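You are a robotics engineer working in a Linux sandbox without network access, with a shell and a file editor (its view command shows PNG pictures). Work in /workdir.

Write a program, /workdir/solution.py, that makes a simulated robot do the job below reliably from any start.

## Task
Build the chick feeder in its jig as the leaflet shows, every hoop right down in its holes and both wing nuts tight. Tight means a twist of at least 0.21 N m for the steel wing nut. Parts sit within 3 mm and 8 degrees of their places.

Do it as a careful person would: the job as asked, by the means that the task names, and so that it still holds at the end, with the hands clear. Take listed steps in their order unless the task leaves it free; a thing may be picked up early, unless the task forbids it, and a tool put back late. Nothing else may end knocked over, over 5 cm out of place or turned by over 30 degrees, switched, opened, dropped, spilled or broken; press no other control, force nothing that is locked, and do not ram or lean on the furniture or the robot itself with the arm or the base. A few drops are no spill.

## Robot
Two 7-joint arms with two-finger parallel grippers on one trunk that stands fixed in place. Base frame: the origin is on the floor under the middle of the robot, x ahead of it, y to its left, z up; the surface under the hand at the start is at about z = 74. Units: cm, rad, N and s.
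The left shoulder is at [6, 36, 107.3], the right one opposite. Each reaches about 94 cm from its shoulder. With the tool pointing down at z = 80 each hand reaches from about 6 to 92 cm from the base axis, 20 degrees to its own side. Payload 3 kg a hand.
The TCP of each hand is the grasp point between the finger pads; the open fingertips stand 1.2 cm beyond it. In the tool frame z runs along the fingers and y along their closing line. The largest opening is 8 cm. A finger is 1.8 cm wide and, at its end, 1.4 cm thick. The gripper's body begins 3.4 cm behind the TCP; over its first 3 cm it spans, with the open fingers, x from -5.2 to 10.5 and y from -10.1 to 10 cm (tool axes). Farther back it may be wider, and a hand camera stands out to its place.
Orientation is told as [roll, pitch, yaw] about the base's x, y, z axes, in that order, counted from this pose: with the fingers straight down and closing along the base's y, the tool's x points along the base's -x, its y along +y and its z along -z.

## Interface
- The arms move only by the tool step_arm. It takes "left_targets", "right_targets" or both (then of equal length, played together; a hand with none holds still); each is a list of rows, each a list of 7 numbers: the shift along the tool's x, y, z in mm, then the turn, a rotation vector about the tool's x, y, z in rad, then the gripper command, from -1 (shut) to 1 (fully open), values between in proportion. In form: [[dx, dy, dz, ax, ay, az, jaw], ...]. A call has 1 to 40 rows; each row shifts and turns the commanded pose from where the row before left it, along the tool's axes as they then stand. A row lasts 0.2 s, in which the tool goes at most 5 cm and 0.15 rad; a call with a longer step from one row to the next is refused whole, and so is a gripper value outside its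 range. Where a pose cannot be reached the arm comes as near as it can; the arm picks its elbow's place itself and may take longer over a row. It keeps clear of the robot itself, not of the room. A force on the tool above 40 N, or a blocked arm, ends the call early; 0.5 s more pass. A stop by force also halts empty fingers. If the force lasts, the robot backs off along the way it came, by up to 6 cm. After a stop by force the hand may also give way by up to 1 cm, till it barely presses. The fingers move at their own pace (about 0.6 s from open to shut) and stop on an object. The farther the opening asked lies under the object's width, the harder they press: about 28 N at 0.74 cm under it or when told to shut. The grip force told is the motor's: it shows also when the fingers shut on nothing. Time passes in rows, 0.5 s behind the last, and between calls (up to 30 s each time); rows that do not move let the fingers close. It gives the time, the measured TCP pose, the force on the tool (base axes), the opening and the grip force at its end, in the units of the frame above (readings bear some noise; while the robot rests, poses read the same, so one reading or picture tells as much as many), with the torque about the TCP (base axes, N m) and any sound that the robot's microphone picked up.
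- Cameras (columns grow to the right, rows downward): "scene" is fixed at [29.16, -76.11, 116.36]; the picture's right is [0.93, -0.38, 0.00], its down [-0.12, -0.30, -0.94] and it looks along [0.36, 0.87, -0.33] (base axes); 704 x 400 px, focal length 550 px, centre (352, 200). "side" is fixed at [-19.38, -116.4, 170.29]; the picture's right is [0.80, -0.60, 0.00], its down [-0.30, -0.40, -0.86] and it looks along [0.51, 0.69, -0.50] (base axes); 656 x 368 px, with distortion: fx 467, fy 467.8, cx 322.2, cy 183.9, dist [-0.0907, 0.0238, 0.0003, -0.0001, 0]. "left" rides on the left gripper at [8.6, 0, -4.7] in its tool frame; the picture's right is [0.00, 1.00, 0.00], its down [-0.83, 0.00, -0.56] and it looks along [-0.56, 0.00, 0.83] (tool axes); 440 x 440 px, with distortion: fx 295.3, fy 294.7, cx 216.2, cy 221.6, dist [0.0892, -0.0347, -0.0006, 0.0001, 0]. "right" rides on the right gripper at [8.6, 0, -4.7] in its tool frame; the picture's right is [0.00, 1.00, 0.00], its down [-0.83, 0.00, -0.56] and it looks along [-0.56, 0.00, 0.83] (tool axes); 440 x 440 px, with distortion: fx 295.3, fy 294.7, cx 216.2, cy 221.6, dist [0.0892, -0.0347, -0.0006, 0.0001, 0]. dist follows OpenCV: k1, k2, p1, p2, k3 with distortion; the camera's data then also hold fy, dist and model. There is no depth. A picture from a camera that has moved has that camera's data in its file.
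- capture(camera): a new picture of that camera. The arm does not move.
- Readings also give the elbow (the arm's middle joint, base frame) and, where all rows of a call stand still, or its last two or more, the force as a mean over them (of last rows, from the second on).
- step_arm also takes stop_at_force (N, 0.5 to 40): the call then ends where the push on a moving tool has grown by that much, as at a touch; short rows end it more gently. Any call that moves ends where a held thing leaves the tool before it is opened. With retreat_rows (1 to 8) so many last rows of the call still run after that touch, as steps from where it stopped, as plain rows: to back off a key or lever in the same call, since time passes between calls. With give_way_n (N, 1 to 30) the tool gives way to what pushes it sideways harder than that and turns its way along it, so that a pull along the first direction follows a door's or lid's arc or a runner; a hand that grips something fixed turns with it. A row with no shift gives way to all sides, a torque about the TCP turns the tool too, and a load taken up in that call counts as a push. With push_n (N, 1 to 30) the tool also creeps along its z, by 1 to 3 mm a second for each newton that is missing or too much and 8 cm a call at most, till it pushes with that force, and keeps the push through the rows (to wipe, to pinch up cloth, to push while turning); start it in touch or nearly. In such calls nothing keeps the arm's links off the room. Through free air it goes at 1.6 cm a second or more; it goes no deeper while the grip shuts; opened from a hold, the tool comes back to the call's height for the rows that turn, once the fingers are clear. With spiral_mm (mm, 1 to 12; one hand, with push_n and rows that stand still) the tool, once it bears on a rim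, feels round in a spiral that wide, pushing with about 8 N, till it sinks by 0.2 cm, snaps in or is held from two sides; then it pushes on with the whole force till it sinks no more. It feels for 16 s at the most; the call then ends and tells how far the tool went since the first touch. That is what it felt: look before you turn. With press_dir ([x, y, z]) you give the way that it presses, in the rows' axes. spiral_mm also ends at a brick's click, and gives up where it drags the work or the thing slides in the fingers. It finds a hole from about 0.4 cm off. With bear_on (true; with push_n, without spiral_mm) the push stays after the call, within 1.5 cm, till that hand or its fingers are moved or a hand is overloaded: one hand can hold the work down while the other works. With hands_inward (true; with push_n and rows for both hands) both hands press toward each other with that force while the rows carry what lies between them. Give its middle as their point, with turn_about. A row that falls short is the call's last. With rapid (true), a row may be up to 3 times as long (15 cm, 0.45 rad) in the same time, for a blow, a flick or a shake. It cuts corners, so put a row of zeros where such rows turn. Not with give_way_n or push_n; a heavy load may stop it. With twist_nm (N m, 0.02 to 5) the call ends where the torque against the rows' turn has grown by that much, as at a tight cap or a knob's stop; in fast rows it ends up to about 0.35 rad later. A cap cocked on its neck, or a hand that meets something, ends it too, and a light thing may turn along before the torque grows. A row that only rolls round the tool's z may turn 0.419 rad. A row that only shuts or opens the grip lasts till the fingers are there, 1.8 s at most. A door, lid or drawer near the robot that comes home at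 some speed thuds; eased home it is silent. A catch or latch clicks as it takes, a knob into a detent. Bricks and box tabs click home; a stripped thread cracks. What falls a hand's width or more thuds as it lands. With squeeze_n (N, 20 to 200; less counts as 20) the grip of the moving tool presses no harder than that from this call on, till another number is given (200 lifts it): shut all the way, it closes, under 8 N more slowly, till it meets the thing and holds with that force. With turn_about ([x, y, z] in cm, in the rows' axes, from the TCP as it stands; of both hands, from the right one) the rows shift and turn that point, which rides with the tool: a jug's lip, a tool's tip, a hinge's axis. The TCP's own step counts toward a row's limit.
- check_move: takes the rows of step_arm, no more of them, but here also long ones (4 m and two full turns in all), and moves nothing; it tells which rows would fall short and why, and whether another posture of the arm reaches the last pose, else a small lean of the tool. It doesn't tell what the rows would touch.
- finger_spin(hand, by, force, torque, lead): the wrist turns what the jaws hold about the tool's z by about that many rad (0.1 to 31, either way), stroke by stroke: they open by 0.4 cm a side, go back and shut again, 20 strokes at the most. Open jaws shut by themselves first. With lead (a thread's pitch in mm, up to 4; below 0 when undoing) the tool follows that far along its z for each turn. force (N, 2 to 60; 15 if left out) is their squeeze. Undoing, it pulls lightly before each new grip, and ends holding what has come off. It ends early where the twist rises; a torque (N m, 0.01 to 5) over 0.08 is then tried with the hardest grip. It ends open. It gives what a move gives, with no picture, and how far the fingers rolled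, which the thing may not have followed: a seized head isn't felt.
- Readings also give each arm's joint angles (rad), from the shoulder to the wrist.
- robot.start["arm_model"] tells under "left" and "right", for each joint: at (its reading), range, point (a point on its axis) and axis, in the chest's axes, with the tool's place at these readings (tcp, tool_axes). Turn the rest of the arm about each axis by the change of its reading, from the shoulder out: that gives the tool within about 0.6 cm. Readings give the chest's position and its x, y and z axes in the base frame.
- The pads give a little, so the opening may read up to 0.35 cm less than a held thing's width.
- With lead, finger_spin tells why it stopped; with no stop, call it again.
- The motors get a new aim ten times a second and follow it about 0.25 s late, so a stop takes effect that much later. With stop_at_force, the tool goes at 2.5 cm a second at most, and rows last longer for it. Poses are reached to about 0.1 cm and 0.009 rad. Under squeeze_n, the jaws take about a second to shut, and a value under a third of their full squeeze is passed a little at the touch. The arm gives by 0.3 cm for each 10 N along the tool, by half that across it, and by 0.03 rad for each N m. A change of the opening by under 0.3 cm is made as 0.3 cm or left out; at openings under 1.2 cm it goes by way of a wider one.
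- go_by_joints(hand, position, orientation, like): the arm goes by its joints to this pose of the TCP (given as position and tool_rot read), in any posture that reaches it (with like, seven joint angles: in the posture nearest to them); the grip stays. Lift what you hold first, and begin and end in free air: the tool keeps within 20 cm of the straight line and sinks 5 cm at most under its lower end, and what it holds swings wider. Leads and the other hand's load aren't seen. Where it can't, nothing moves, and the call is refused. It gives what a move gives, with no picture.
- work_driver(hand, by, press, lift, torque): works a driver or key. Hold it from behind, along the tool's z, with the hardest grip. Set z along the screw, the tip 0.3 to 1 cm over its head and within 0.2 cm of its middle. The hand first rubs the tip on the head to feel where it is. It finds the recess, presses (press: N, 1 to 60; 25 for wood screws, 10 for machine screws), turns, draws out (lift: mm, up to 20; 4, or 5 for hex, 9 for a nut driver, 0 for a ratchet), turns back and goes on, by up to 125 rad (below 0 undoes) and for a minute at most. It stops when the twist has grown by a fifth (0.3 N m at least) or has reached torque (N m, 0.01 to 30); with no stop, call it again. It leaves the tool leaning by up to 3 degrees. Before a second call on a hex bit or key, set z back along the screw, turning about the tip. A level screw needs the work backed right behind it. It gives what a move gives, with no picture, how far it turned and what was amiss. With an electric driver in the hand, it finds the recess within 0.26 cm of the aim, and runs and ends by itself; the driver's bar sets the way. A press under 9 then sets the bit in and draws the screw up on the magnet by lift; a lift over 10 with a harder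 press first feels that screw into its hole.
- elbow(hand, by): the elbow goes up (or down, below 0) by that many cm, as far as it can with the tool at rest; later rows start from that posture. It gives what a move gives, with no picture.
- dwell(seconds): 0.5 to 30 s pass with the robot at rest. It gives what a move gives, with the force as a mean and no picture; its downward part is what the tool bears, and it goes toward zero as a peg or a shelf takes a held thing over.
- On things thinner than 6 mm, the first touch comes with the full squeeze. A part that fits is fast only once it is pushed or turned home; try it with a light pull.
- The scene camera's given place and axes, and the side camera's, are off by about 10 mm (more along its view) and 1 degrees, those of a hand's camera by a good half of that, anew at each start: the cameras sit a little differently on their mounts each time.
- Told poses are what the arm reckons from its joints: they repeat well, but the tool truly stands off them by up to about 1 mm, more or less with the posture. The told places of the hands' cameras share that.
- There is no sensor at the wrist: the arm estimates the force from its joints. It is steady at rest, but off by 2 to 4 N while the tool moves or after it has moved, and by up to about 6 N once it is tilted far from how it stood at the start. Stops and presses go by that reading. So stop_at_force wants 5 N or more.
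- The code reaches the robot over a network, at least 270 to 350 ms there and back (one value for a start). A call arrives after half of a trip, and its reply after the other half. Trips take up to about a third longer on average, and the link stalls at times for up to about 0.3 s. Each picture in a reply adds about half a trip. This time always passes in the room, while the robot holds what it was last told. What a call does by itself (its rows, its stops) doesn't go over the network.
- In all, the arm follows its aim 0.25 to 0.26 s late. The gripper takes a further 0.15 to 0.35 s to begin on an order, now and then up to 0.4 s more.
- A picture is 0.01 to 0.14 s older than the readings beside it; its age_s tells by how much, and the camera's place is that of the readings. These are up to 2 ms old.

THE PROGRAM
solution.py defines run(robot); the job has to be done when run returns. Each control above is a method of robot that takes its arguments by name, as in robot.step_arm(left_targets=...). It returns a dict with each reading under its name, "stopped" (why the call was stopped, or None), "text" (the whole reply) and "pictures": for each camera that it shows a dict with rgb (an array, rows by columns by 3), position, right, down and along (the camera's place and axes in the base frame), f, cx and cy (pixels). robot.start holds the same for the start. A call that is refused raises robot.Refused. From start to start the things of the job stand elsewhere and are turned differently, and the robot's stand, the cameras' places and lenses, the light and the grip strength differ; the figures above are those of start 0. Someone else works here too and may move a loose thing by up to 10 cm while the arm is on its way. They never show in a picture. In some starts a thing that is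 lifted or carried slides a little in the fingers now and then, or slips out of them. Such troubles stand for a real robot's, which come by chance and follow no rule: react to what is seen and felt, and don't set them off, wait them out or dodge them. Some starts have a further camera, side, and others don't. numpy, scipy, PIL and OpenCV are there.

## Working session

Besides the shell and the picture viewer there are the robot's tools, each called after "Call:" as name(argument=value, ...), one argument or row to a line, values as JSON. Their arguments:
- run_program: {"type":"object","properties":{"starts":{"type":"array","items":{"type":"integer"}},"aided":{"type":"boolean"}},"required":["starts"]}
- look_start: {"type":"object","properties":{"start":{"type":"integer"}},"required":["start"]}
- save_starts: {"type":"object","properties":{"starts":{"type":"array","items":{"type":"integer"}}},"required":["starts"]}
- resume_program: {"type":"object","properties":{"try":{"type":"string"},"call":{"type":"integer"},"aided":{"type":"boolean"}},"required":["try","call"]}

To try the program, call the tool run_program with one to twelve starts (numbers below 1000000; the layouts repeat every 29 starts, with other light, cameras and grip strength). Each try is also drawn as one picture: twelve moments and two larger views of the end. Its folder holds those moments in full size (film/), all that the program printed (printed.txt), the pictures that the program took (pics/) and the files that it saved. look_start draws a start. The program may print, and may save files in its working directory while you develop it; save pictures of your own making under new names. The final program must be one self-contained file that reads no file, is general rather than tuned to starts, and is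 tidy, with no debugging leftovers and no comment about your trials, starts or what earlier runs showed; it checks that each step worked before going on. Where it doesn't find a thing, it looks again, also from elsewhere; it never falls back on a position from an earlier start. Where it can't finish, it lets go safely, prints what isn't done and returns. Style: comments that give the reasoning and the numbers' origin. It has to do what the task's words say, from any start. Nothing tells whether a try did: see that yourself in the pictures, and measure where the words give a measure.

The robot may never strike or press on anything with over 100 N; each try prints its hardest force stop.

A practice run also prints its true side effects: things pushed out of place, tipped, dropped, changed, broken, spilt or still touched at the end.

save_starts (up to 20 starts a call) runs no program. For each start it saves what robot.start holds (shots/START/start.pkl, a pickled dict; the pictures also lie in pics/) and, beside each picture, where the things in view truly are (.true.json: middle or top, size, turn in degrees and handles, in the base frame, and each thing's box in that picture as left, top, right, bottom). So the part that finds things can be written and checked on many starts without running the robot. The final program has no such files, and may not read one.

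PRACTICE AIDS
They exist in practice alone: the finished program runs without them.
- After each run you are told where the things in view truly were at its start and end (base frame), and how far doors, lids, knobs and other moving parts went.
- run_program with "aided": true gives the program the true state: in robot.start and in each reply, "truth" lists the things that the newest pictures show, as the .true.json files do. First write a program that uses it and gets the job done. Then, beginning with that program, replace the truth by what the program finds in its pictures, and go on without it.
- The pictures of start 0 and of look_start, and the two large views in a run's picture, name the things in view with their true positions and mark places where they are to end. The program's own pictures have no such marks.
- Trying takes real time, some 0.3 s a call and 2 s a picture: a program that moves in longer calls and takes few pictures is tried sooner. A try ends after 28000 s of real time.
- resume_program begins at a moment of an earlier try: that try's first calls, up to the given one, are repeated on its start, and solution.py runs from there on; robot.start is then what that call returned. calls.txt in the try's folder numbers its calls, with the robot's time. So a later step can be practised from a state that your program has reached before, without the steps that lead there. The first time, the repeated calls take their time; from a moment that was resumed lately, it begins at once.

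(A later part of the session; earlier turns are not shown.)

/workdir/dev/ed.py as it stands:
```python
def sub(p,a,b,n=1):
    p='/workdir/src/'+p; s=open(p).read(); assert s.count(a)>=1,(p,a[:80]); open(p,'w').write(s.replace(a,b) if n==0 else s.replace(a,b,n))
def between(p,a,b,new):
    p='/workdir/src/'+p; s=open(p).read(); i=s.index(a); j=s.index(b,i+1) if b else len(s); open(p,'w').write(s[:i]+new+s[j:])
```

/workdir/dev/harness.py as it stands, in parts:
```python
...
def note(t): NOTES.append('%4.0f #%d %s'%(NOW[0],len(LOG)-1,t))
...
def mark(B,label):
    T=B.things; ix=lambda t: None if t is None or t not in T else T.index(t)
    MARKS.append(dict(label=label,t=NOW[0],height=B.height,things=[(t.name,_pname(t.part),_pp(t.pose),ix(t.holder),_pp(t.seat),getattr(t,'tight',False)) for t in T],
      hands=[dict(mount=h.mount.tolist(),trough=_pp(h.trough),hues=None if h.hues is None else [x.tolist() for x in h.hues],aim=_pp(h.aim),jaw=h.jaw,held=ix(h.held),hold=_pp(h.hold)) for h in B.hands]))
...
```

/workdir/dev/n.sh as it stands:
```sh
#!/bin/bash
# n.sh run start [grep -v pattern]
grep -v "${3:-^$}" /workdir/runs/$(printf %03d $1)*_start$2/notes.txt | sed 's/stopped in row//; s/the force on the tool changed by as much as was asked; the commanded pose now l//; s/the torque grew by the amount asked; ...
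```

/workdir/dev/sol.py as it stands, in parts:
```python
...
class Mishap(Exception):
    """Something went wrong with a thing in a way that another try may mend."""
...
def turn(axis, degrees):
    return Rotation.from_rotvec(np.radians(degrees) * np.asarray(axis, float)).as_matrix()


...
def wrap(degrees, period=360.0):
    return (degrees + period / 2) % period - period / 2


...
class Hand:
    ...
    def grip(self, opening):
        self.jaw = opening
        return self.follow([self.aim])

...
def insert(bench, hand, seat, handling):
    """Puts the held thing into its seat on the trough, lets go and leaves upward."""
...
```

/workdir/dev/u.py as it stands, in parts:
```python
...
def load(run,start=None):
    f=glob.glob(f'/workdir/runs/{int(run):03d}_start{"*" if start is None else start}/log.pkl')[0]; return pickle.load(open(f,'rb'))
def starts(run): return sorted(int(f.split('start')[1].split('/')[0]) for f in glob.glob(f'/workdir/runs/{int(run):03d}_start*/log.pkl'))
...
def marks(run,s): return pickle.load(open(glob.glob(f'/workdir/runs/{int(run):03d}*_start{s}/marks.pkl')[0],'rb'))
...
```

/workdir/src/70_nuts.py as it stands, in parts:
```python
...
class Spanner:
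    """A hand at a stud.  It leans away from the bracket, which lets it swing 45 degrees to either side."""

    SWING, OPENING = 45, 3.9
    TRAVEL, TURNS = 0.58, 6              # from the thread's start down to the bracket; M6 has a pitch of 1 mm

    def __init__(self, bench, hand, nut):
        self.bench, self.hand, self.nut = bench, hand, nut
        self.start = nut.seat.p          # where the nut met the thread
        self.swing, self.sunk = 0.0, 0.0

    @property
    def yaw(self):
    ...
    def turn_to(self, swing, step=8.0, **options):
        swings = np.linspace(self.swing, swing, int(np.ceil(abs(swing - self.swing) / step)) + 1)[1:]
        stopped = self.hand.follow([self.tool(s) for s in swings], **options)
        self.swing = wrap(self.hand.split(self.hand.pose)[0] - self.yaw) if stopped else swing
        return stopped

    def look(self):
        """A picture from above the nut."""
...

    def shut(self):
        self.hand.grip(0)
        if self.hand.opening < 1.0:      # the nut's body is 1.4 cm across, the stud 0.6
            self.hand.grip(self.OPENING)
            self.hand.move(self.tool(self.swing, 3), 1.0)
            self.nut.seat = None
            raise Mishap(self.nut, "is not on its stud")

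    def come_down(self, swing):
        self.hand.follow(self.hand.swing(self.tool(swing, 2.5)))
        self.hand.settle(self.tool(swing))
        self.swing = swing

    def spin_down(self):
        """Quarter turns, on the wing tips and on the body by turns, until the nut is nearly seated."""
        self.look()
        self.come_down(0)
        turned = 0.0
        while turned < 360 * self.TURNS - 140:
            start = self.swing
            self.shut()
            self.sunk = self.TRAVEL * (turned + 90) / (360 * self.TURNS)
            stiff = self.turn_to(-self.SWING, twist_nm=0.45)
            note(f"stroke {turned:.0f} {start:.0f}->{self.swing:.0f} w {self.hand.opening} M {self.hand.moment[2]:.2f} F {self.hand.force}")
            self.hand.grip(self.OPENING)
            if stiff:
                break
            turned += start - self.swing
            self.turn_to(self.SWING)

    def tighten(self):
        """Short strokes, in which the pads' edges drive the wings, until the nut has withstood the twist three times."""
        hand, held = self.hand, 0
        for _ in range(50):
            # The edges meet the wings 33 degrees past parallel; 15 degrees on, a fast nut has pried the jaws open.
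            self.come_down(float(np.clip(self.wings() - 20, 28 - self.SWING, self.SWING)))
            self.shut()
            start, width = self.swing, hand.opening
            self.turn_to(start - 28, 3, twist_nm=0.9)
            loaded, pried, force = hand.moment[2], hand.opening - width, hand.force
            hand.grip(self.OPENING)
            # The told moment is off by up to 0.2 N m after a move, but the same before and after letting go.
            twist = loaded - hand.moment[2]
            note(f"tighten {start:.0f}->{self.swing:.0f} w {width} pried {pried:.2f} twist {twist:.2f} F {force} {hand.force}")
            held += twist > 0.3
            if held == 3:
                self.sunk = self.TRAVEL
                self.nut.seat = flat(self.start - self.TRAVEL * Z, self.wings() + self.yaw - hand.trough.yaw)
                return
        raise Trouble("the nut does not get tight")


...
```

```bash
cd /workdir; for s in 128 129; do echo == $s; grep " shut \| stroke " runs/037_start$s/notes.txt | sed 's/  */ /g; s/swing//' | awk '{ if ($3=="shut") {printf "\n"; $2=""; $3=""; printf "%s", $0} else printf " => %s",$7 }' | cut -c1-170 | sed -n 2,32p; done
```

```text
== 128
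371   0 w 2.97 off [-0.053 -0.029 0.026] rot [ 0.1 0. -0. ] F [-1.8 -1.4 -0.5] nut [([59.1, 9.6, 77.3], 1.0, 0)] want [59.104 9.453 76.162] => 2.97
381   45 w 1.32 off [-0. 0.085 -0.016] rot [ 0.1 0.1 -0.1] F [ 0.5 0. -1. ] nut [([59.0, 9.6, 77.3], -44.0, 0)] want [59.104 9.453 76.162] => 1.3
391   45 w 2.97 off [-0.03 0.055 0.023] rot [0.1 0.1 0. ] F [ 0. -0.1 0. ] nut [([59.0, 9.5, 77.2], -134.0, 0)] want [59.104 9.453 76.162] => 2.97
401   45 w 1.32 off [-0. 0.015 0.022] rot [ 0.2 -0.2 0.1] F [ 1.3 -0.2 -0.9] nut [([59.0, 9.5, 77.2], 136.0, 0)] want [59.104 9.453 76.162] => 1.3
411   45 w 2.97 off [ 0.01 -0.015 0.05 ] rot [0. 0. 0.] F [-0.1 0.2 0.3] nut [([58.9, 9.6, 77.2], 46.0, 0)] want [59.104 9.453 76.162] => 2.97
422   45 w 1.3 off [ 0.04 -0.015 0.048] rot [0. 0.1 0. ] F [-0.4 -0.1 -1.1] nut [([59.0, 9.6, 77.2], -45.0, 0)] want [59.104 9.453 76.162] => 1.3
432   45 w 2.97 off [ 0.01 -0.005 -0.004] rot [ 0. 0.1 -0.1] F [-1.1 0. -0.2] nut [([59.0, 9.6, 77.1], -135.0, 0)] want [59.104 9.453 76.162] => 2.97
442   45 w 1.32 off [ 0.03 0.015 -0.006] rot [-0.1 -0.1 0.2] F [ 0.2 -0.1 -0.5] nut [([59.0, 9.6, 77.1], 133.0, 0)] want [59.104 9.453 76.162] => 1.3
452   45 w 2.97 off [ 0.07 -0.065 0.012] rot [-0.1 0. -0.1] F [ 0.4 -1. 0.8] nut [([59.0, 9.5, 77.1], 42.0, 0)] want [59.104 9.453 76.162] => 2.97
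463   45 w 1.3 off [-0. -0.025 0.03 ] rot [0. 0.1 0. ] F [ 0.1 -0.5 0.1] nut [([58.9, 9.5, 77.1], -48.0, 0)] want [59.104 9.453 76.162] => 1.3
474   45 w 2.97 off [ 0.02 -0.015 0.038] rot [-0.2 0.1 -0. ] F [-0.3 -1.1 -0.2] nut [([59.0, 9.5, 77.0], -138.0, 0)] want [59.104 9.453 76.162] => 2.97
485   45 w 1.3 off [-0.01 -0.025 0.027] rot [-0.1 0. 0. ] F [-0.2 0.9 -1.3] nut [([58.9, 9.6, 77.0], 131.0, 0)] want [59.104 9.453 76.162] => 1.3
495   45 w 2.97 off [ 0.01 -0.025 0.055] rot [-0. 0.1 -0. ] F [ 0.1 -1.1 0.6] nut [([59.0, 9.5, 77.0], 39.0, 0)] want [59.104 9.453 76.162] => 2.97
505   45 w 1.3 off [-0.01 -0.005 0.023] rot [-0. -0.1 0.2] F [-0.2 -0.1 -0.8] nut [([58.9, 9.5, 77.0], -51.0, 0)] want [59.104 9.453 76.162] => 1.3
516   45 w 2.97 off [-0.01 -0.055 0.011] rot [-0. 0. 0.2] F [-0.9 1.3 -0.5] nut [([58.9, 9.6, 76.9], -142.0, 0)] want [59.104 9.453 76.162] => 2.97
527   45 w 1.27 off [ 0.07 -0.035 0.009] rot [0.1 0. 0.1] F [ 0.3 0.8 -1.1] nut [([59.0, 9.6, 76.9], 127.0, 0)] want [59.104 9.453 76.162] => 1.27
537   45 w 2.97 off [ 0.02 -0.065 0.037] rot [-0.1 0.1 0. ] F [-0.6 1.8 0.8] nut [([58.9, 9.6, 76.9], 37.0, 0)] want [59.104 9.453 76.162] => 2.97
548   45 w 1.27 off [ 0.05 -0.035 0.015] rot [-0.2 0. 0.1] F [-0.3 -0.1 0.2] nut [([58.9, 9.5, 76.9], -54.0, 0)] want [59.104 9.453 76.162] => 1.24
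558   45 w 2.97 off [-0.05 -0.015 -0.017] rot [ 0. 0.1 -0.1] F [-0.2 0.9 0.5] nut [([58.9, 9.5, 76.8], -147.0, 0)] want [59.104 9.453 76.162] => 2.94
569   45 w 1.22 off [ 0.05 -0.055 0.012] rot [-0. 0. 0.2] F [0.8 0.7 0.3] nut [([58.9, 9.6, 76.8], 122.0, 0)] want [59.104 9.453 76.162] => 1.22
580   45 w 2.92 off [ 0.04 -0.105 -0.01 ] rot [0.1 0.2 0.3] F [ 2.4 -0.9 -0.2] nut [([58.9, 9.5, 76.8], 29.0, 0)] want [59.104 9.453 76.162] => 2.86
590   45 w 1.22 off [ 0.02 -0.035 -0.012] rot [ 0.1 0. -0.1] F [ 0.2 0.3 -0.5] nut [([58.9, 9.5, 76.8], -62.0, 0)] want [59.104 9.453 76.162] => 1.22
600   45 w 1.05 off [ 0.2 -0.165 0.036] rot [-0.2 -0.1 0. ] F [ 5.7 -3.3 -0.9] nut [([58.9, 9.7, 76.7], 144.0, 0)] want [59.104 9.453 76.162] => 0.68
639   -17 w 1.22 off [-0.158 0.002 -0.049] rot [ 0.1 0. -0.2] F [-5.5 -0.6 -0.3] nut [([59.1, 9.7, 76.7], 56.0, 0)] want [59.205 9.526 76.145]
654   45 w 2.89 off [ 0.026 0.032 -0.005] rot [ 0. 0.2 -0.2] F [ 0.7 -1.6 0.1] nut [([59.1, 9.7, 76.7], 26.0, 0)] want [59.197 9.536 76.141]
667   45 w 1.51 off [ 0.111 -0.065 -0.015] rot [-0.3 0.2 -0.1] F [ 3. -2.9 -0.5] nut [([58.9, 9.6, 76.7], -11.0, 0)] want [59.193 9.523 76.141]
680   39 w 1.24 off [-0.018 0.043 0.039] rot [ 0.2 0. -0.2] F [-0.8 -2.6 0.7] nut [([58.9, 9.7, 76.7], -30.0, 0)] want [59.041 9.533 76.157]
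693   37 w 1.24 off [-0.015 0.033 0.024] rot [-0.1 0.1 -0.1] F [ 0.1 -2. 1.5] nut [([58.9, 9.6, 76.7], -33.0, 0)] want [59.041 9.465 76.162]
762   0 w 2.97 off [ 0.029 -0.035 0.047] rot [ 0. 0.1 -0.1] F [-1. -0.5 -1.5] nut [([58.9, -23.6, 77.3], -179.0, 0)] want [ 58.921 -23.398 76.171] => 2.97
771   45 w 1.32 off [-0.014 -0.049 0.025] rot [ 0. -0.1 0. ] F [-1.9 0.5 0.7] nut [([59.0, -23.5, 77.3], 135.0, 0)] want [ 58.921 -23.398 76.171] => 1.32
782   45 w 3.0 off [-0.054 0.021 0.024] rot [ 0.1 -0.1 -0.1] F [-2.7 -2.5 -1.7] nut [([59.0, -23.5, 77.2], 45.0, 0)] want [ 58.921 -23.398 76.171] => 3.0
== 129
446   0 w 2.97 off [-0.009 0.025 -0.047] rot [-0.2 0. -0. ] F [-2.8 0.6 0.5] nut [([59.0, 14.6, 77.3], -180.0, 0)] want [59.079 14.348 76.225] => 2.97
456   45 w 1.31 off [ 0.043 0.069 -0.069] rot [0.3 0.2 0. ] F [-2.5 2.1 -0.4] nut [([58.9, 14.5, 77.3], 133.0, 0)] want [59.079 14.348 76.225] => 1.31
466   45 w 2.97 off [0.033 0.079 0.04 ] rot [0. 0.1 0. ] F [ 0.2 2.7 -2.4] nut [([58.9, 14.6, 77.2], 43.0, 0)] want [59.079 14.348 76.225] => 2.97
476   45 w 1.3 off [ 0.023 0.049 -0.012] rot [-0.1 -0.2 0.2] F [-1.3 3.1 -0.5] nut [([58.9, 14.6, 77.2], -48.0, 0)] want [59.079 14.348 76.225] => 1.3
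486   45 w 2.95 off [0.083 0.029 0.047] rot [-0.1 0.1 -0.1] F [-2.9 2. -0.1] nut [([58.9, 14.6, 77.2], -140.0, 0)] want [59.079 14.348 76.225] => 2.95
496   45 w 1.3 off [ 0.053 0.039 -0.055] rot [0.2 0.2 0.1] F [-1.3 3.4 -0.9] nut [([58.9, 14.6, 77.2], 130.0, 0)] want [59.079 14.348 76.225] => 1.3
506   45 w 2.95 off [0.033 0.039 0.043] rot [-0.1 -0. 0.1] F [-2.8 2.5 -0.9] nut [([58.9, 14.6, 77.1], 39.0, 0)] want [59.079 14.348 76.225] => 2.95
517   45 w 1.28 off [0.013 0.049 0.001] rot [0.1 0.2 0.1] F [-2.7 2.5 0.1] nut [([58.9, 14.5, 77.1], -53.0, 0)] want [59.079 14.348 76.225] => 1.28
527   45 w 2.95 off [ 0.053 0.029 -0.001] rot [-0.1 0.1 0.3] F [-1.2 2.7 -0.2] nut [([58.9, 14.6, 77.1], -144.0, 0)] want [59.079 14.348 76.225] => 2.95
537   45 w 1.26 off [ 0.043 0.039 -0.003] rot [-0.1 0. 0.1] F [-1.6 3.3 -1.4] nut [([58.9, 14.6, 77.1], 125.0, 0)] want [59.079 14.348 76.225] => 1.21
547   45 w 2.88 off [0.063 0.039 0.015] rot [-0.1 0. 0. ] F [-1.3 3.3 0.1] nut [([58.9, 14.6, 77.0], 26.0, 0)] want [59.079 14.348 76.225] => 1.13
557   45 w 2.9 off [0.033 0.079 0.003] rot [-0.3 -0. 0.1] F [-0.9 3.7 -1. ] nut [([58.9, 14.6, 77.0], -118.0, 0)] want [59.079 14.348 76.225] => 1.19
568   45 w 0.85 off [ 0.403 -0.161 0.202] rot [-0.1 -0.3 0.3] F [ 4.6 1.4 -0.3] nut [([58.9, 14.7, 77.0], 135.0, 0)] want [59.079 14.348 76.225] => 0.23
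580   45 w 2.97 off [ 0.033 0.049 -0.03 ] rot [ 0.1 -0.1 0.1] F [-1. 3. 0.6] nut [([58.9, 14.6, 76.9], 47.0, 0)] want [59.079 14.348 76.225] => 2.97
590   45 w 1.19 off [ 0.133 -0.061 0.078] rot [-0. -0. -0.] F [ 0.1 2.8 -1.6] nut [([58.9, 14.6, 76.9], -39.0, 0)] want [59.079 14.348 76.225] => 1.17
600   45 w 2.93 off [ 0.073 0.019 -0.034] rot [-0.2 -0.3 0.1] F [-0.6 3.5 0.1] nut [([58.9, 14.6, 76.9], -122.0, 0)] want [59.079 14.348 76.225] => 2.92
610   45 w 1.21 off [ 0.033 0.049 -0.016] rot [-0. 0.1 0.2] F [-2.9 2.8 -1.7] nut [([58.9, 14.5, 76.9], 152.0, 0)] want [59.079 14.348 76.225] => 1.21
620   45 w 2.83 off [0.073 0.009 0.012] rot [0. 0. 0.] F [ 0.7 2.8 -2.1] nut [([58.9, 14.6, 76.8], 64.0, 0)] want [59.079 14.348 76.225] => 1.17
631   45 w 2.9 off [ 0.053 0.039 -0.01 ] rot [-0.2 -0.1 0.2] F [-0.4 2.2 0.3] nut [([58.9, 14.6, 76.8], 27.0, 0)] want [59.079 14.348 76.225] => 1.19
642   45 w 0.9 off [ 0.353 -0.171 0.188] rot [-0. -0.2 0.3] F [ 6.9 -2.4 1.9] nut [([58.9, 14.7, 76.8], -46.0, 0)] want [59.079 14.348 76.225] => 0.23
652   45 w 2.97 off [ 0.073 0.039 -0.033] rot [-0. -0.2 -0. ] F [ 1.5 1.5 -0.7] nut [([58.9, 14.6, 76.8], -133.0, 0)] want [59.079 14.348 76.225] => 2.97
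662   45 w 1.28 off [0.073 0.019 0.015] rot [-0.1 0.3 0. ] F [-1.4 3.9 -0.6] nut [([58.9, 14.6, 76.8], 136.0, 0)] want [59.079 14.348 76.225] => 1.28
671   45 w 2.97 off [0.103 0.009 0.023] rot [-0. 0.2 0.2] F [-1.7 4.1 0.2] nut [([58.9, 14.6, 76.7], 46.0, 0)] want [59.079 14.348 76.225] => 2.97
709   26 w 1.21 off [-0.011 0.002 0.025] rot [ 0.2 0.1 -0.1] F [-4.2 0.7 -0.5] nut [([59.0, 14.6, 76.7], -45.0, 0)] want [59.078 14.439 76.191]
721   -3 w 1.21 off [-0.013 -0.012 -0.015] rot [-0. 0.1 -0.1] F [-3.1 1. 1.2] nut [([59.1, 14.6, 76.7], -74.0, 0)] want [59.08 14.405 76.221]
733   -17 w 1.28 off [-0.056 -0.01 -0.024] rot [-0. 0.2 -0.1] F [-2.1 0.5 -0.7] nut [([59.1, 14.6, 76.7], -102.0, 0)] want [59.072 14.388 76.2 ]
746   -17 w 1.21 off [-0.049 0.032 0.011] rot [-0.1 -0. 0.2] F [-4.8 -0.7 1. ] nut [([59.1, 14.6, 76.7], -126.0, 0)] want [59.075 14.426 76.195]
760   45 w 1.33 off [0.222 0.026 0.111] rot [-0. -0.1 -0.6] F [ 3.1 0.4 -1.6] nut [([58.9, 14.6, 76.7], 162.0, 0)] want [59.1 14.381 76.195]
773   32 w 1.21 off [ 0.088 0.132 -0.016] rot [-0. 0. -0.3] F [-0.5 3.6 -0.1] nut [([58.9, 14.7, 76.7], 142.0, 0)] want [58.926 14.453 76.202]
787   21 w 1.21 off [0.06 0.092 0.039] rot [ 0.4 0.1 -0.3] F [ 0. -0.1 -0.1] nut [([58.9, 14.6, 76.7], 131.0, 0)] want [58.936 14.363 76.187]
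844   0 w 2.97 off [-0.003 0.031 0.059] rot [ 0.2 -0.2 -0. ] F [ 0.4 -0.2 2.2] nut [([59.0, -18.6, 77.3], 0.0, 0)] want [ 59.043 -18.454 76.14 ] => 2.97
```

```bash
cd /workdir; python - <<'E'
import glob,re
for f in sorted(glob.glob('runs/03[167]_start*/notes.txt')):
    out=[];w=None
    for l in open(f):
        m=re.search(r'wings .*\] (-?\d+) \[\(\[.*?\], (-?[\d.]+)',l)
        if m: w=(float(m[2])-90+50)%180-50; e=(float(m[1])-float(m[2])+90)%180-90
        m=re.search(r'tighten (-?\d+)->(-?\d+) w ([\d.]+) pried (\S+) twist (\S+)',l)
        if m: out.append('%d%s/%s'%(w,'(%+d)'%e if abs(e)>4 else '',m[5].replace('0.','.')))
        if 'stroke 0 ' in l and out: print(f[5:17],' '.join(out[-9:])); out=[]
    if out: print(f[5:17],' '.join(out[-9:]))
E
```

```text
031_start112 26/-.01 -2/.01 -27/.10 118/.00 90/.56 43/.72 33/.57
031_start112 -26/.06 124/.06 95/.63 43/.88 27/.68
031_start116 41/-.03 14/.02 -14/.03 -42/.02 115/.58 43/.86 22/.61
031_start116 87/.06 36/-.02 7/.04 -21/-.04 -49/.00 116/-.01 87/.51 43/.86 30/.55
031_start117 88/-.03 36/-.07 7/-.04 -21/-.04 -49/-.11 116/.06 87/.47 52/.50 47/.56
031_start117 46/-.02 17/-.02 -11/.04 -39/.02 117/.05 87/.50 52/.64 41/.46
031_start120 -28(+27)/.02 124(-7)/.06 92(-22)/.61 45/.48 42(+6)/.31
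031_start120 -26/.00 126/.01 98/.49 40/.66 24/.44
031_start121 128(-5)/.03 100(-11)/-.07 35/.01 5/.03 -25/.04 127(-6)/.03 99(-13)/.52 43/.85 31/.67
031_start121 35/-.01 7/-.01 -21/.03 -49/.01 117/.12 88/.54 41/.64 28/.63
031_start122 46/.01 18/.08 -11/-.05 -36/.01 116/.68 41/.92 27/.62
031_start122 49/-.02 21/-.08 -7/.00 -26/.10 125/.06 97/.47 43/.77 32/.67
031_start123 -27/.00 125/-.11 96/.35 52/.48 42/.45
036_start124 54/-.03 26/-.01 -3/.01 -27/-.03 125/.01 97/.48 48/.69 34/.43
036_start124 -43/.08 116/.06 87/.41 50/.57 42/.44
036_start125 44/-.05 20/.03 -8/-.02 -27/.04 116/.06 86(-10)/.69 41/.39
036_start126 88/-.12 36/.05 7/-.09 -21/-.01 -49/-.07 116/.06 84/.50 49/.64 38/.38
036_start126 86/.03 35/.01 8/.01 -21/-.01 -50/.01 116/.04 88/.33 52/.43 43/.52
036_start127 50/.06 21/.01 -8/.02 -28/.03 123/.04 95/.57 44/.44 33/.65
036_start127 -24/.03 127/.06 116(+5)/.54 42/.40 29/.48
036_start128 -50/.03
036_start129 -44/.01 117/.39 52/.26 47/.44 45/.49
036_start130 87/.12 36/.02 9/.03 -21/.00 -48/.02 115/.13 87/.63 42/.83 22/.84
036_start130 -47/-.01 116/.05 88(-6)/.53 46/.72 32/.49
036_start131 56/.06 27/.02 -3/.01 -27/.07 125/.06 98/.57 42/.77 28/.70
036_start132 116/-.02 35/.00 6/.05 -22/-.04 -50/.00 116/.07 85/.57 54/.36 48/.43
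036_start132 88/.03 35/.00 7/-.01 -21/-.08 -49/-.02 103/.33 60/.31 57/.23 56/.32
036_start133 46/-.05 16/.04 -14/.01 -42/-.11 116/.50 44/.49 35/.66
036_start133 -27/.03 124/.05 95/.70 41/.49 24/.54
036_start134 -44/.03 115/-.06 38/-.01 10/.02 -19/-.01 -47/.04 113/.52 44/.95 23/.74
036_start134 36/.12 8/-.01 -20/-.01 -48/.00 117/.06 88/.58 46/.81 36/.83
036_start135 25/-.02 -3/-.04 -27/-.03 125/.04 97/.47 48/.62 38/.51
037_start127 44/.19 16/.03 -13/.01 -40/.02 116/.10 87/.50 44/.85 28/.43
037_start127 -49/-.01 116(-15)/.02 34/.08 6/.01 -23/.09 129(-9)/-.04 101(+15)/.52 46(+5)/.52 38/.41
037_start128 -47/.02 117/.10 86/.39 60/.46 57/.38
037_start128 38/.02 10/-.07 -18/.02 -46/.04 116/.11 87/.43 55/.49 49/.34
037_start129 46/.03 16/-.12 -13/.02 -39/-.04 116/.43 52/.55 41/.37
037_start129 28/-.02 -1/.09 -28/.06 124/-.01 96/.54 46/.57 44/.45
037_start131 116/.00 87/.00 36/.02 7/.02 -21/.00 -50/.02 103/.61 42/.32 37/.68
037_start131 -27/.04 124/.07 94/.51 45/.56 39/.47
037_start135 45/.06 17/-.10 -13/-.02 -41/-.01 117/.05 88/.48 49/.57 38/.53
037_start135 -48/-.03 116/.00 87/.34 52/.68 43/.45
```

```bash
cd /workdir; grep -n "STOP" runs/037_start127/notes.txt | grep -v "as much as\|amount asked" | cut -c1-200; dev/n.sh 37 127 'trough\|refit\| shut \|stroke' | grep -n -B8 -A4 "STOP.*40 N\|above" | head -40 | cut -c1-160; echo; dev/n.sh 37 133 'trough\|refit\|STOP\|probe\|hold\|home' | tail -22 | cut -c1-140
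```

```text
201:1034 #131 STOP stopped in row 12 (right hand): the force on the tool passed its limit at 44 N (the readings are from after th [ 59.7  -27.65  77.8 ] F[ 1.9 -0.2  0.6]

 212 #41 ground -0.07 [ 0.1 -3.6 -0.1]
 214 #41 grip 2.81
 246 #43 study [0.98, 0.96, 0.4, 0.4, 0.39, 0.33, 0.39, 0.47, 0.44, 0.44]
 246 #43   right [44.5  0.6 74.9] [0. 0. 1.]
 246 #43 plan nut move left 960 to [40.  7. 74.] -90 pitch 0 yaw 24 -> -90
 276 #46 grip 1.29
 298 #48 study [0.96, 0.71, 0.43, 0.42, 0.39, 0.36, 0.45, 0.35, 0.53, 0.43]
 298 #48   left [39.9  6.9 75. ] [0. 0. 1.]
 298 #48 plan bracket ('right', np.float64(2.9), array([ 62.7, -45.4,  74. ]))
 316 #51 grip 0.16
 345 #54 inspect bracket 0.84 [-0.08  0.07  0.  ] [1.  0.5 1. ] [([58.9, 8.3, 81.7], 90.0, 0)]
 345 #54 plan bracket ('right', np.float64(2.1), array([ 57.4, -36.4,  74. ]))
 359 #57 grip 0.16
 380 #60 inspect bracket 0.84 [-0.11 -0.04  0.13] [-0.3  0.7 -0.5] [([59.0, -22.3, 81.7], -90.0, 0)]
 392 #62 study [0.97, 0.75, 0.42, 0.43, 0.38, 0.39, 0.43, 0.37, 0.49, 0.42]
 392 #62   left [39.9  6.9 74.9] [0. 0. 1.]
 392 #62 plan nut None
 392 #62 MISHAP the nut is out of the hand's reach
 405 #66 study [0.96, 0.7, 0.45, 0.44, 0.4, 0.38, 0.44, 0.39, 0.5, 0.42]
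 405 #66   left [39.9  6.9 75. ] [0. 0. 1.]
 405 #66 plan nut None
 405 #66 MISHAP the nut is out of the hand's reach
```

```bash
cd /workdir/dev; python - <<'E'
from ed import *
between('70_nuts.py','    def shut(self):','    def come_down','''    def shut(self):
        """False if the jaws have missed the nut: its body is 1.4 cm across, the stud 0.6."""
        self.hand.grip(0)
        missed = self.hand.opening < 1.0
        if missed:
            note(f"missed {self.hand.opening}")
            self.hand.grip(self.OPENING)
        return not missed

''')
between('70_nuts.py','    def spin_down(self):','    def tighten','''    def spin_down(self):
        """Quarter turns, on the wing tips and on the body by turns, until the nut is about to seat."""
        turned, misses = 0.0, 0
        for _ in range(4 * self.TURNS):
            # The nut runs a degree or two ahead in each stroke, and 15 degrees off its tips slip from the pads:
            # so the hand looks at it again after each turn.  It was put on with its wings at 90 degrees.
            wings = self.wings()
            turned += wrap(90 - turned - wings, 180)
            self.come_down(wrap(wings - 5, 90) + 5)
            for stroke in range(4):
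                if stroke:
                    self.turn_to(self.SWING - 1)
                start, left = self.swing, 360 * self.TURNS - turned
                misses = 0 if self.shut() else misses + 1
                if misses:
                    break
                self.sunk = self.TRAVEL * min((turned + 90) / (360 * self.TURNS), 1)
                stiff = left < 5 or self.turn_to(max(-self.SWING, start - left), twist_nm=0.45)
                note(f"stroke {turned:.0f} {start:.0f}->{self.swing:.0f} w {self.hand.opening} M {self.hand.moment[2]:.2f} F {self.hand.force}")
                self.hand.grip(self.OPENING)
                turned += start - self.swing
                if stiff or turned > 360 * self.TURNS - 5:
                    return
            if misses == 3:
                self.look()
                self.nut.seat = None
                raise Mishap(self.nut, "is not on its stud")

''')
sub('70_nuts.py','''            self.shut()
            start, width''','''            if not self.shut():
                continue
            start, width''')
E
grep -n "def tighten" -A24 ../src/70_nuts.py
```

```text
208:    def tighten(self):
209-        """Short strokes, in which the pads' edges drive the wings, until the nut has withstood the twist three times."""
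210-        hand, held = self.hand, 0
211-        for _ in range(50):
212-            # The edges meet the wings 33 degrees past parallel; 15 degrees on, a fast nut has pried the jaws open.
213-            self.come_down(float(np.clip(self.wings() - 20, 28 - self.SWING, self.SWING)))
214-            if not self.shut():
215-                continue
216-            start, width = self.swing, hand.opening
217-            self.turn_to(start - 28, 3, twist_nm=0.9)
218-            loaded, pried, force = hand.moment[2], hand.opening - width, hand.force
219-            hand.grip(self.OPENING)
220-            # The told moment is off by up to 0.2 N m after a move, but the same before and after letting go.
221-            twist = loaded - hand.moment[2]
222-            note(f"tighten {start:.0f}->{self.swing:.0f} w {width} pried {pried:.2f} twist {twist:.2f} F {force} {hand.force}")
223-            held += twist > 0.3
224-            if held == 3:
225-                self.sunk = self.TRAVEL
226-                self.nut.seat = flat(self.start - self.TRAVEL * Z, self.wings() + self.yaw - hand.trough.yaw)
227-                return
228-        raise Trouble("the nut does not get tight")
229-
230-
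231-def screw_on(bench, hand, seats):
232-    """Puts a nut on the stud on a hand's side and tightens it."""
```

```bash
cd /workdir; dev/n.sh 36 132 'trough' | grep "tighten\|wings" | tail -9 | cut -c1-150; dev/n.sh 37 128 'trough' | grep "tighten\|wings\|TQ" | sed -n 5,14p | cut -c1-150;  dev/n.sh 36 134 'trough' | grep "tighten\|wings\|TQ" | tail -9 | cut -c1-150
```

```text
1719 #203 wings [0.74, 0.76, 0.68, 0.75] [-0.08  0.01 -0.61] -166 [([58.9, -23.6, 76.7], 13.0, 0)]
1730 #203 tighten 45->17 w 1.42 pried 0.30 twist 0.33 F [-6.   3.9  1.8] [-1.1  0.9 -0.7]
1732 #204 wings [0.69, 0.69, 0.68, 0.57] [-0.1   0.   -0.63] 151 [([59.1, -23.6, 76.7], -30.0, 0)]
1744 #204 tighten 41->13 w 1.23 pried 0.53 twist 0.31 F [-6.4  0.7  1.9] [-1.4  0.4  0.9]
1746 #205 wings [0.69, 0.7, 0.69, 0.44] [-0.11 -0.01 -0.63] 147 [([59.1, -23.6, 76.7], -33.0, 0)]
1756 #205 tighten 38->10 w 1.23 pried 0.56 twist 0.23 F [-10.    2.2   3.3] [-0.3  1.3  2.1]
1758 #206 wings [0.68, 0.67, 0.58, 0.52] [-0.09 -0.   -0.63] 147 [([59.1, -23.6, 76.7], -34.0, 0)]
1769 #206 tighten 38->10 w 1.24 pried 0.54 twist 0.32 F [-8.  -0.7  4.3] [ 1.3 -0.1 -0.2]
1771 #207 wings [0.67, 0.67, 0.56, 0.52] [-0.07  0.   -0.62] 145 [([59.1, -23.5, 76.7], -35.0, 0)]
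 661 #97 wings [0.69, 0.69, 0.66, 0.64] [ 0.06 -0.   -0.63] 176 [([59.1, 9.7, 76.7], -4.0, 0)]
 672 #98 tighten 45->17 w 1.51 pried 0.19 twist 0.39 F [ 5.2 -4.7 -1.4] [ 0.5 -1.5 -1.4]
 674 #99 wings [0.69, 0.69, 0.68, 0.46] [ 0.09 -0.   -0.61] 149 [([58.9, 9.7, 76.7], -30.0, 0)]
 685 #100 tighten 39->11 w 1.24 pried 0.54 twist 0.46 F [ 8.3 -6.4 -0.6] [ 1.  -1.6 -1. ]
 687 #101 wings [0.67, 0.66, 0.67, 0.5] [ 0.07  0.   -0.61] 147 [([58.9, 9.6, 76.7], -33.0, 0)]
 698 #102 tighten 37->9 w 1.24 pried 0.54 twist 0.38 F [ 7.5 -5.4 -2.1] [ 0.5 -2.1 -2.2]
 700 #103 wings [0.68, 0.68, 0.68, 0.5] [ 0.04 -0.   -0.66] 147 [([58.9, 9.6, 76.7], -34.0, 0)]
1034 #139 wings [0.74, 0.63, 0.47, 0.46] [-0.05  0.01 -0.57] 128 [([58.9, -23.6, 76.7], -52.0, 0)]
1047 #140 tighten 18->-10 w 1.24 pried 0.00 twist 0.02 F [ 2.4  0.5 -1.6] [ 0.9 -0.3 -0.8]
1049 #141 wings [0.78, 0.6, 0.5, 0.5] [-0.07 -0.01 -0.61] 100 [([58.9, -23.6, 76.7], -80.0, 0)]
1893 #220 wings [0.74, 0.72, 0.67, 0.62] [-0.07  0.01 -0.6 ] -153 [([58.9, -18.5, 76.7], -153.0, 0)]
1903 #220 tighten 45->17 w 2.88 pried 0.00 twist 0.06 F [1.6 2.3 0.3] [0.8 1.7 1.4]
1905 #221 wings [0.76, 0.77, 0.74, 0.72] [-0.05  0.01 -0.65] 175 [([59.0, -18.5, 76.7], 178.0, 0)]
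1916 #221 tighten 45->17 w 1.26 pried 0.11 twist 0.58 F [-3.7  3.  -0.3] [0.7 2.1 0.9]
1918 #222 wings [0.67, 0.68, 0.59, 0.5] [-0.06  0.01 -0.61] 136 [([59.1, -18.5, 76.7], 136.0, 0)]
1929 #222 tighten 26->-2 w 1.22 pried 0.40 twist 0.81 F [-3.6  1.9  0.4] [ 0.   1.8 -0.6]
1931 #223 wings [0.72, 0.73, 0.54, 0.61] [-0.06  0.01 -0.61] 127 [([59.1, -18.5, 76.7], 126.0, 0)]
1943 #223 tighten 17->-11 w 1.22 pried 0.54 twist 0.83 F [-3.9  5.3  5.8] [-0.3  1.4  1. ]
1945 #224 wings [0.77, 0.76, 0.56, 0.5] [-0.04  0.01 -0.63] 124 [([59.1, -18.6, 76.7], 123.0, 0)]
```

```bash
cd /workdir/dev; python - <<'E'
from ed import *
sub('70_nuts.py','self.come_down(wrap(wings - 5, 90) + 5)','self.come_down(min(wrap(wings - 5, 90) + 5, self.SWING))')
sub('70_nuts.py','until the nut has withstood the twist three times."""','until the nut has more than once withstood the twist asked."""')
sub('70_nuts.py','hand, held = self.hand, 0\n','hand, excess = self.hand, 0.0\n')
sub('70_nuts.py','''            start, width = self.swing, hand.opening
            self.turn_to(start - 28, 3, twist_nm=0.9)
            loaded, pried, force = hand.moment[2], hand.opening - width, hand.force
''','''            note(f"tighten {self.swing:.0f} w {hand.opening}")
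            self.turn_to(self.swing - 28, 3, twist_nm=0.9)
            loaded = hand.moment[2]
            note(f"    loaded {self.swing:.0f} w {hand.opening} F {hand.force}")
''')
sub('70_nuts.py','''            twist = loaded - hand.moment[2]
            note(f"tighten {start:.0f}->{self.swing:.0f} w {width} pried {pried:.2f} twist {twist:.2f} F {force} {hand.force}")
            held += twist > 0.3
            if held == 3:
''','''            # What noise is left, 0.1 N m, is outweighed by adding up how far the strokes went past the mark.
            excess += max(loaded - hand.moment[2] - self.TIGHT, 0)
            note(f"    twist {loaded - hand.moment[2]:.2f}")
            if excess > 0.8:
''')
sub('70_nuts.py','''    TRAVEL, TURNS''','''    TIGHT = 0.21                         # N m, as asked
    TRAVEL, TURNS''')
E
cd ..; dev/build.sh e20; cat dev/e21.py; python - <<'E'
import sys; sys.path.insert(0,'dev')
from u import *
for s in starts(35):
    L=load(35,s); tags=[l['tag'] for l in L]
    print(s,len(L),[(i,t) for i,t in enumerate(tags) if t in('drop','close','survey2')][:40].__len__(),[m['label'] for m in marks(35,s)])
E
```

```text
# drop partitions and brackets at random points of their carry
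def main(robot):
    B=Bench(robot); prepare(B); mark(B,'ready')
    rng=np.random.default_rng(int(abs(B.left.pose.p[0]*1000+B.left.mount[0]*1e5)))
    for kind,seats in (('partition',PARTITION_SEATS[0]),('partition',PARTITION_SEATS[1]),('bracket',BRACKET_SEATS[0]),('bracket',BRACKET_SEATS[1])):
      try:
        hl=HANDLING[kind]; ch=plan_seating(B,loose(B,kind),seats)
        if not ch: continue
        h,t,hold,seat=ch
        pick(B,h,t,hold,hl)
        goal=h.trough @ seat.shifted((hl.entry + 0.4) * Z + seat.R @ hl.lead) @ h.hold.inv()
        B.make_way(h,goal); path=B.route(h,goal); path+=path[-1:]*3
        k=int(rng.integers(0,len(path)-3))
        if k>36: h.follow(path[:k-10]); path=path[k-10:]; k=10
        rows=h.rows(path[:k+4],h.aim)
        for r in rows[k:]: r[6]=-0.6
        h.read(robot.step_arm(**{h.side+'_targets':rows})); h.aim=h.pose; h.jaw=1.6; h.held=None
        at=path[min(k+2,len(path)-1)]@h.hold
        t.pose=h.pose@h.hold; t.holder=None; mark(B,'mishap:%d'%B.things.index(t))
        B.things.remove(t); x,y=t.pose.p[:2]; TAG[0]='drop'
        h2=B.left if y>0 else B.right
        overview(B,h2,[(min(x,78),y-7,26),(min(x,78),y+7,10)],34); 
        T=[q for l in LOG[-2:] for q in l['truth'] if kind in q['name'] and 'block' not in q['name'] and all(norm(np.array(q['centre'])-u.middle)>3.3 for u in B.things if u.name in (kind,'lost '+kind))]
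        if not T: print(kind,'lost'); continue
        q=T[0]; c=np.array(q['centre'])
        print(kind[:4],'%d/%d'%(k,len(path)),np.round(at.p-B.trough.pose.p),'->',np.round(c-[*B.trough.pose.p[:2],74],1),q['yaw'],q['tilt'])
        hh=max(c[2]-74,0.3)
        u=B.add('lost '+kind,BLOB if kind=='partition' else BLOB2,Pose(c)); TAG[0]='close'
        hand=max(B.hands, key=lambda hand: min(hand.slack(Pose(c + 8 * Z, down())), 8) - norm(hand.aim.p - c) / 8)
        close_looks(B,hand,u,c,3,19 if kind=='partition' else 24); TAG[0]=''
      except (Mishap,Trouble) as e: print(e); TAG[0]=''
    TAG[0]='survey2'
    for h in B.hands: overview(B,h,[(x,y*h.sign,p) for x,y,p in ((48, 8, 22), (48, 33, 22), (74, 30, 26), (74, 6, 28), (76, 4, 4))])
    mark(B,'end')
BLOB=solid(([-2,-2,-.1],[2,2,.1])); BLOB2=solid(([-3,-3,-2],[3,3,3]))
0 61 25 ['ready', 'mishap:13', 'mishap:12', 'mishap:13', 'end']
1 66 29 ['ready', 'mishap:13', 'mishap:12', 'mishap:14', 'mishap:13', 'end']
2 67 30 ['ready', 'mishap:13', 'mishap:12', 'mishap:13', 'mishap:13', 'end']
3 57 20 ['ready', 'mishap:12', 'mishap:12', 'mishap:14', 'mishap:13']
4 67 30 ['ready', 'mishap:13', 'mishap:12', 'mishap:14', 'mishap:13', 'end']
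6 67 30 ['ready', 'mishap:13', 'mishap:12', 'mishap:13', 'mishap:13', 'end']
8 67 30 ['ready', 'mishap:12', 'mishap:12', 'mishap:13', 'mishap:13', 'end']
9 59 25 ['ready', 'mishap:13', 'mishap:14', 'mishap:14', 'end']
10 67 30 ['ready', 'mishap:12', 'mishap:12', 'mishap:13', 'mishap:13', 'end']
12 58 24 ['ready', 'mishap:12', 'mishap:14', 'mishap:14', 'end']
13 59 25 ['ready', 'mishap:13', 'mishap:15', 'mishap:14', 'end']
15 58 24 ['ready', 'mishap:13', 'mishap:14', 'mishap:14', 'end']
```

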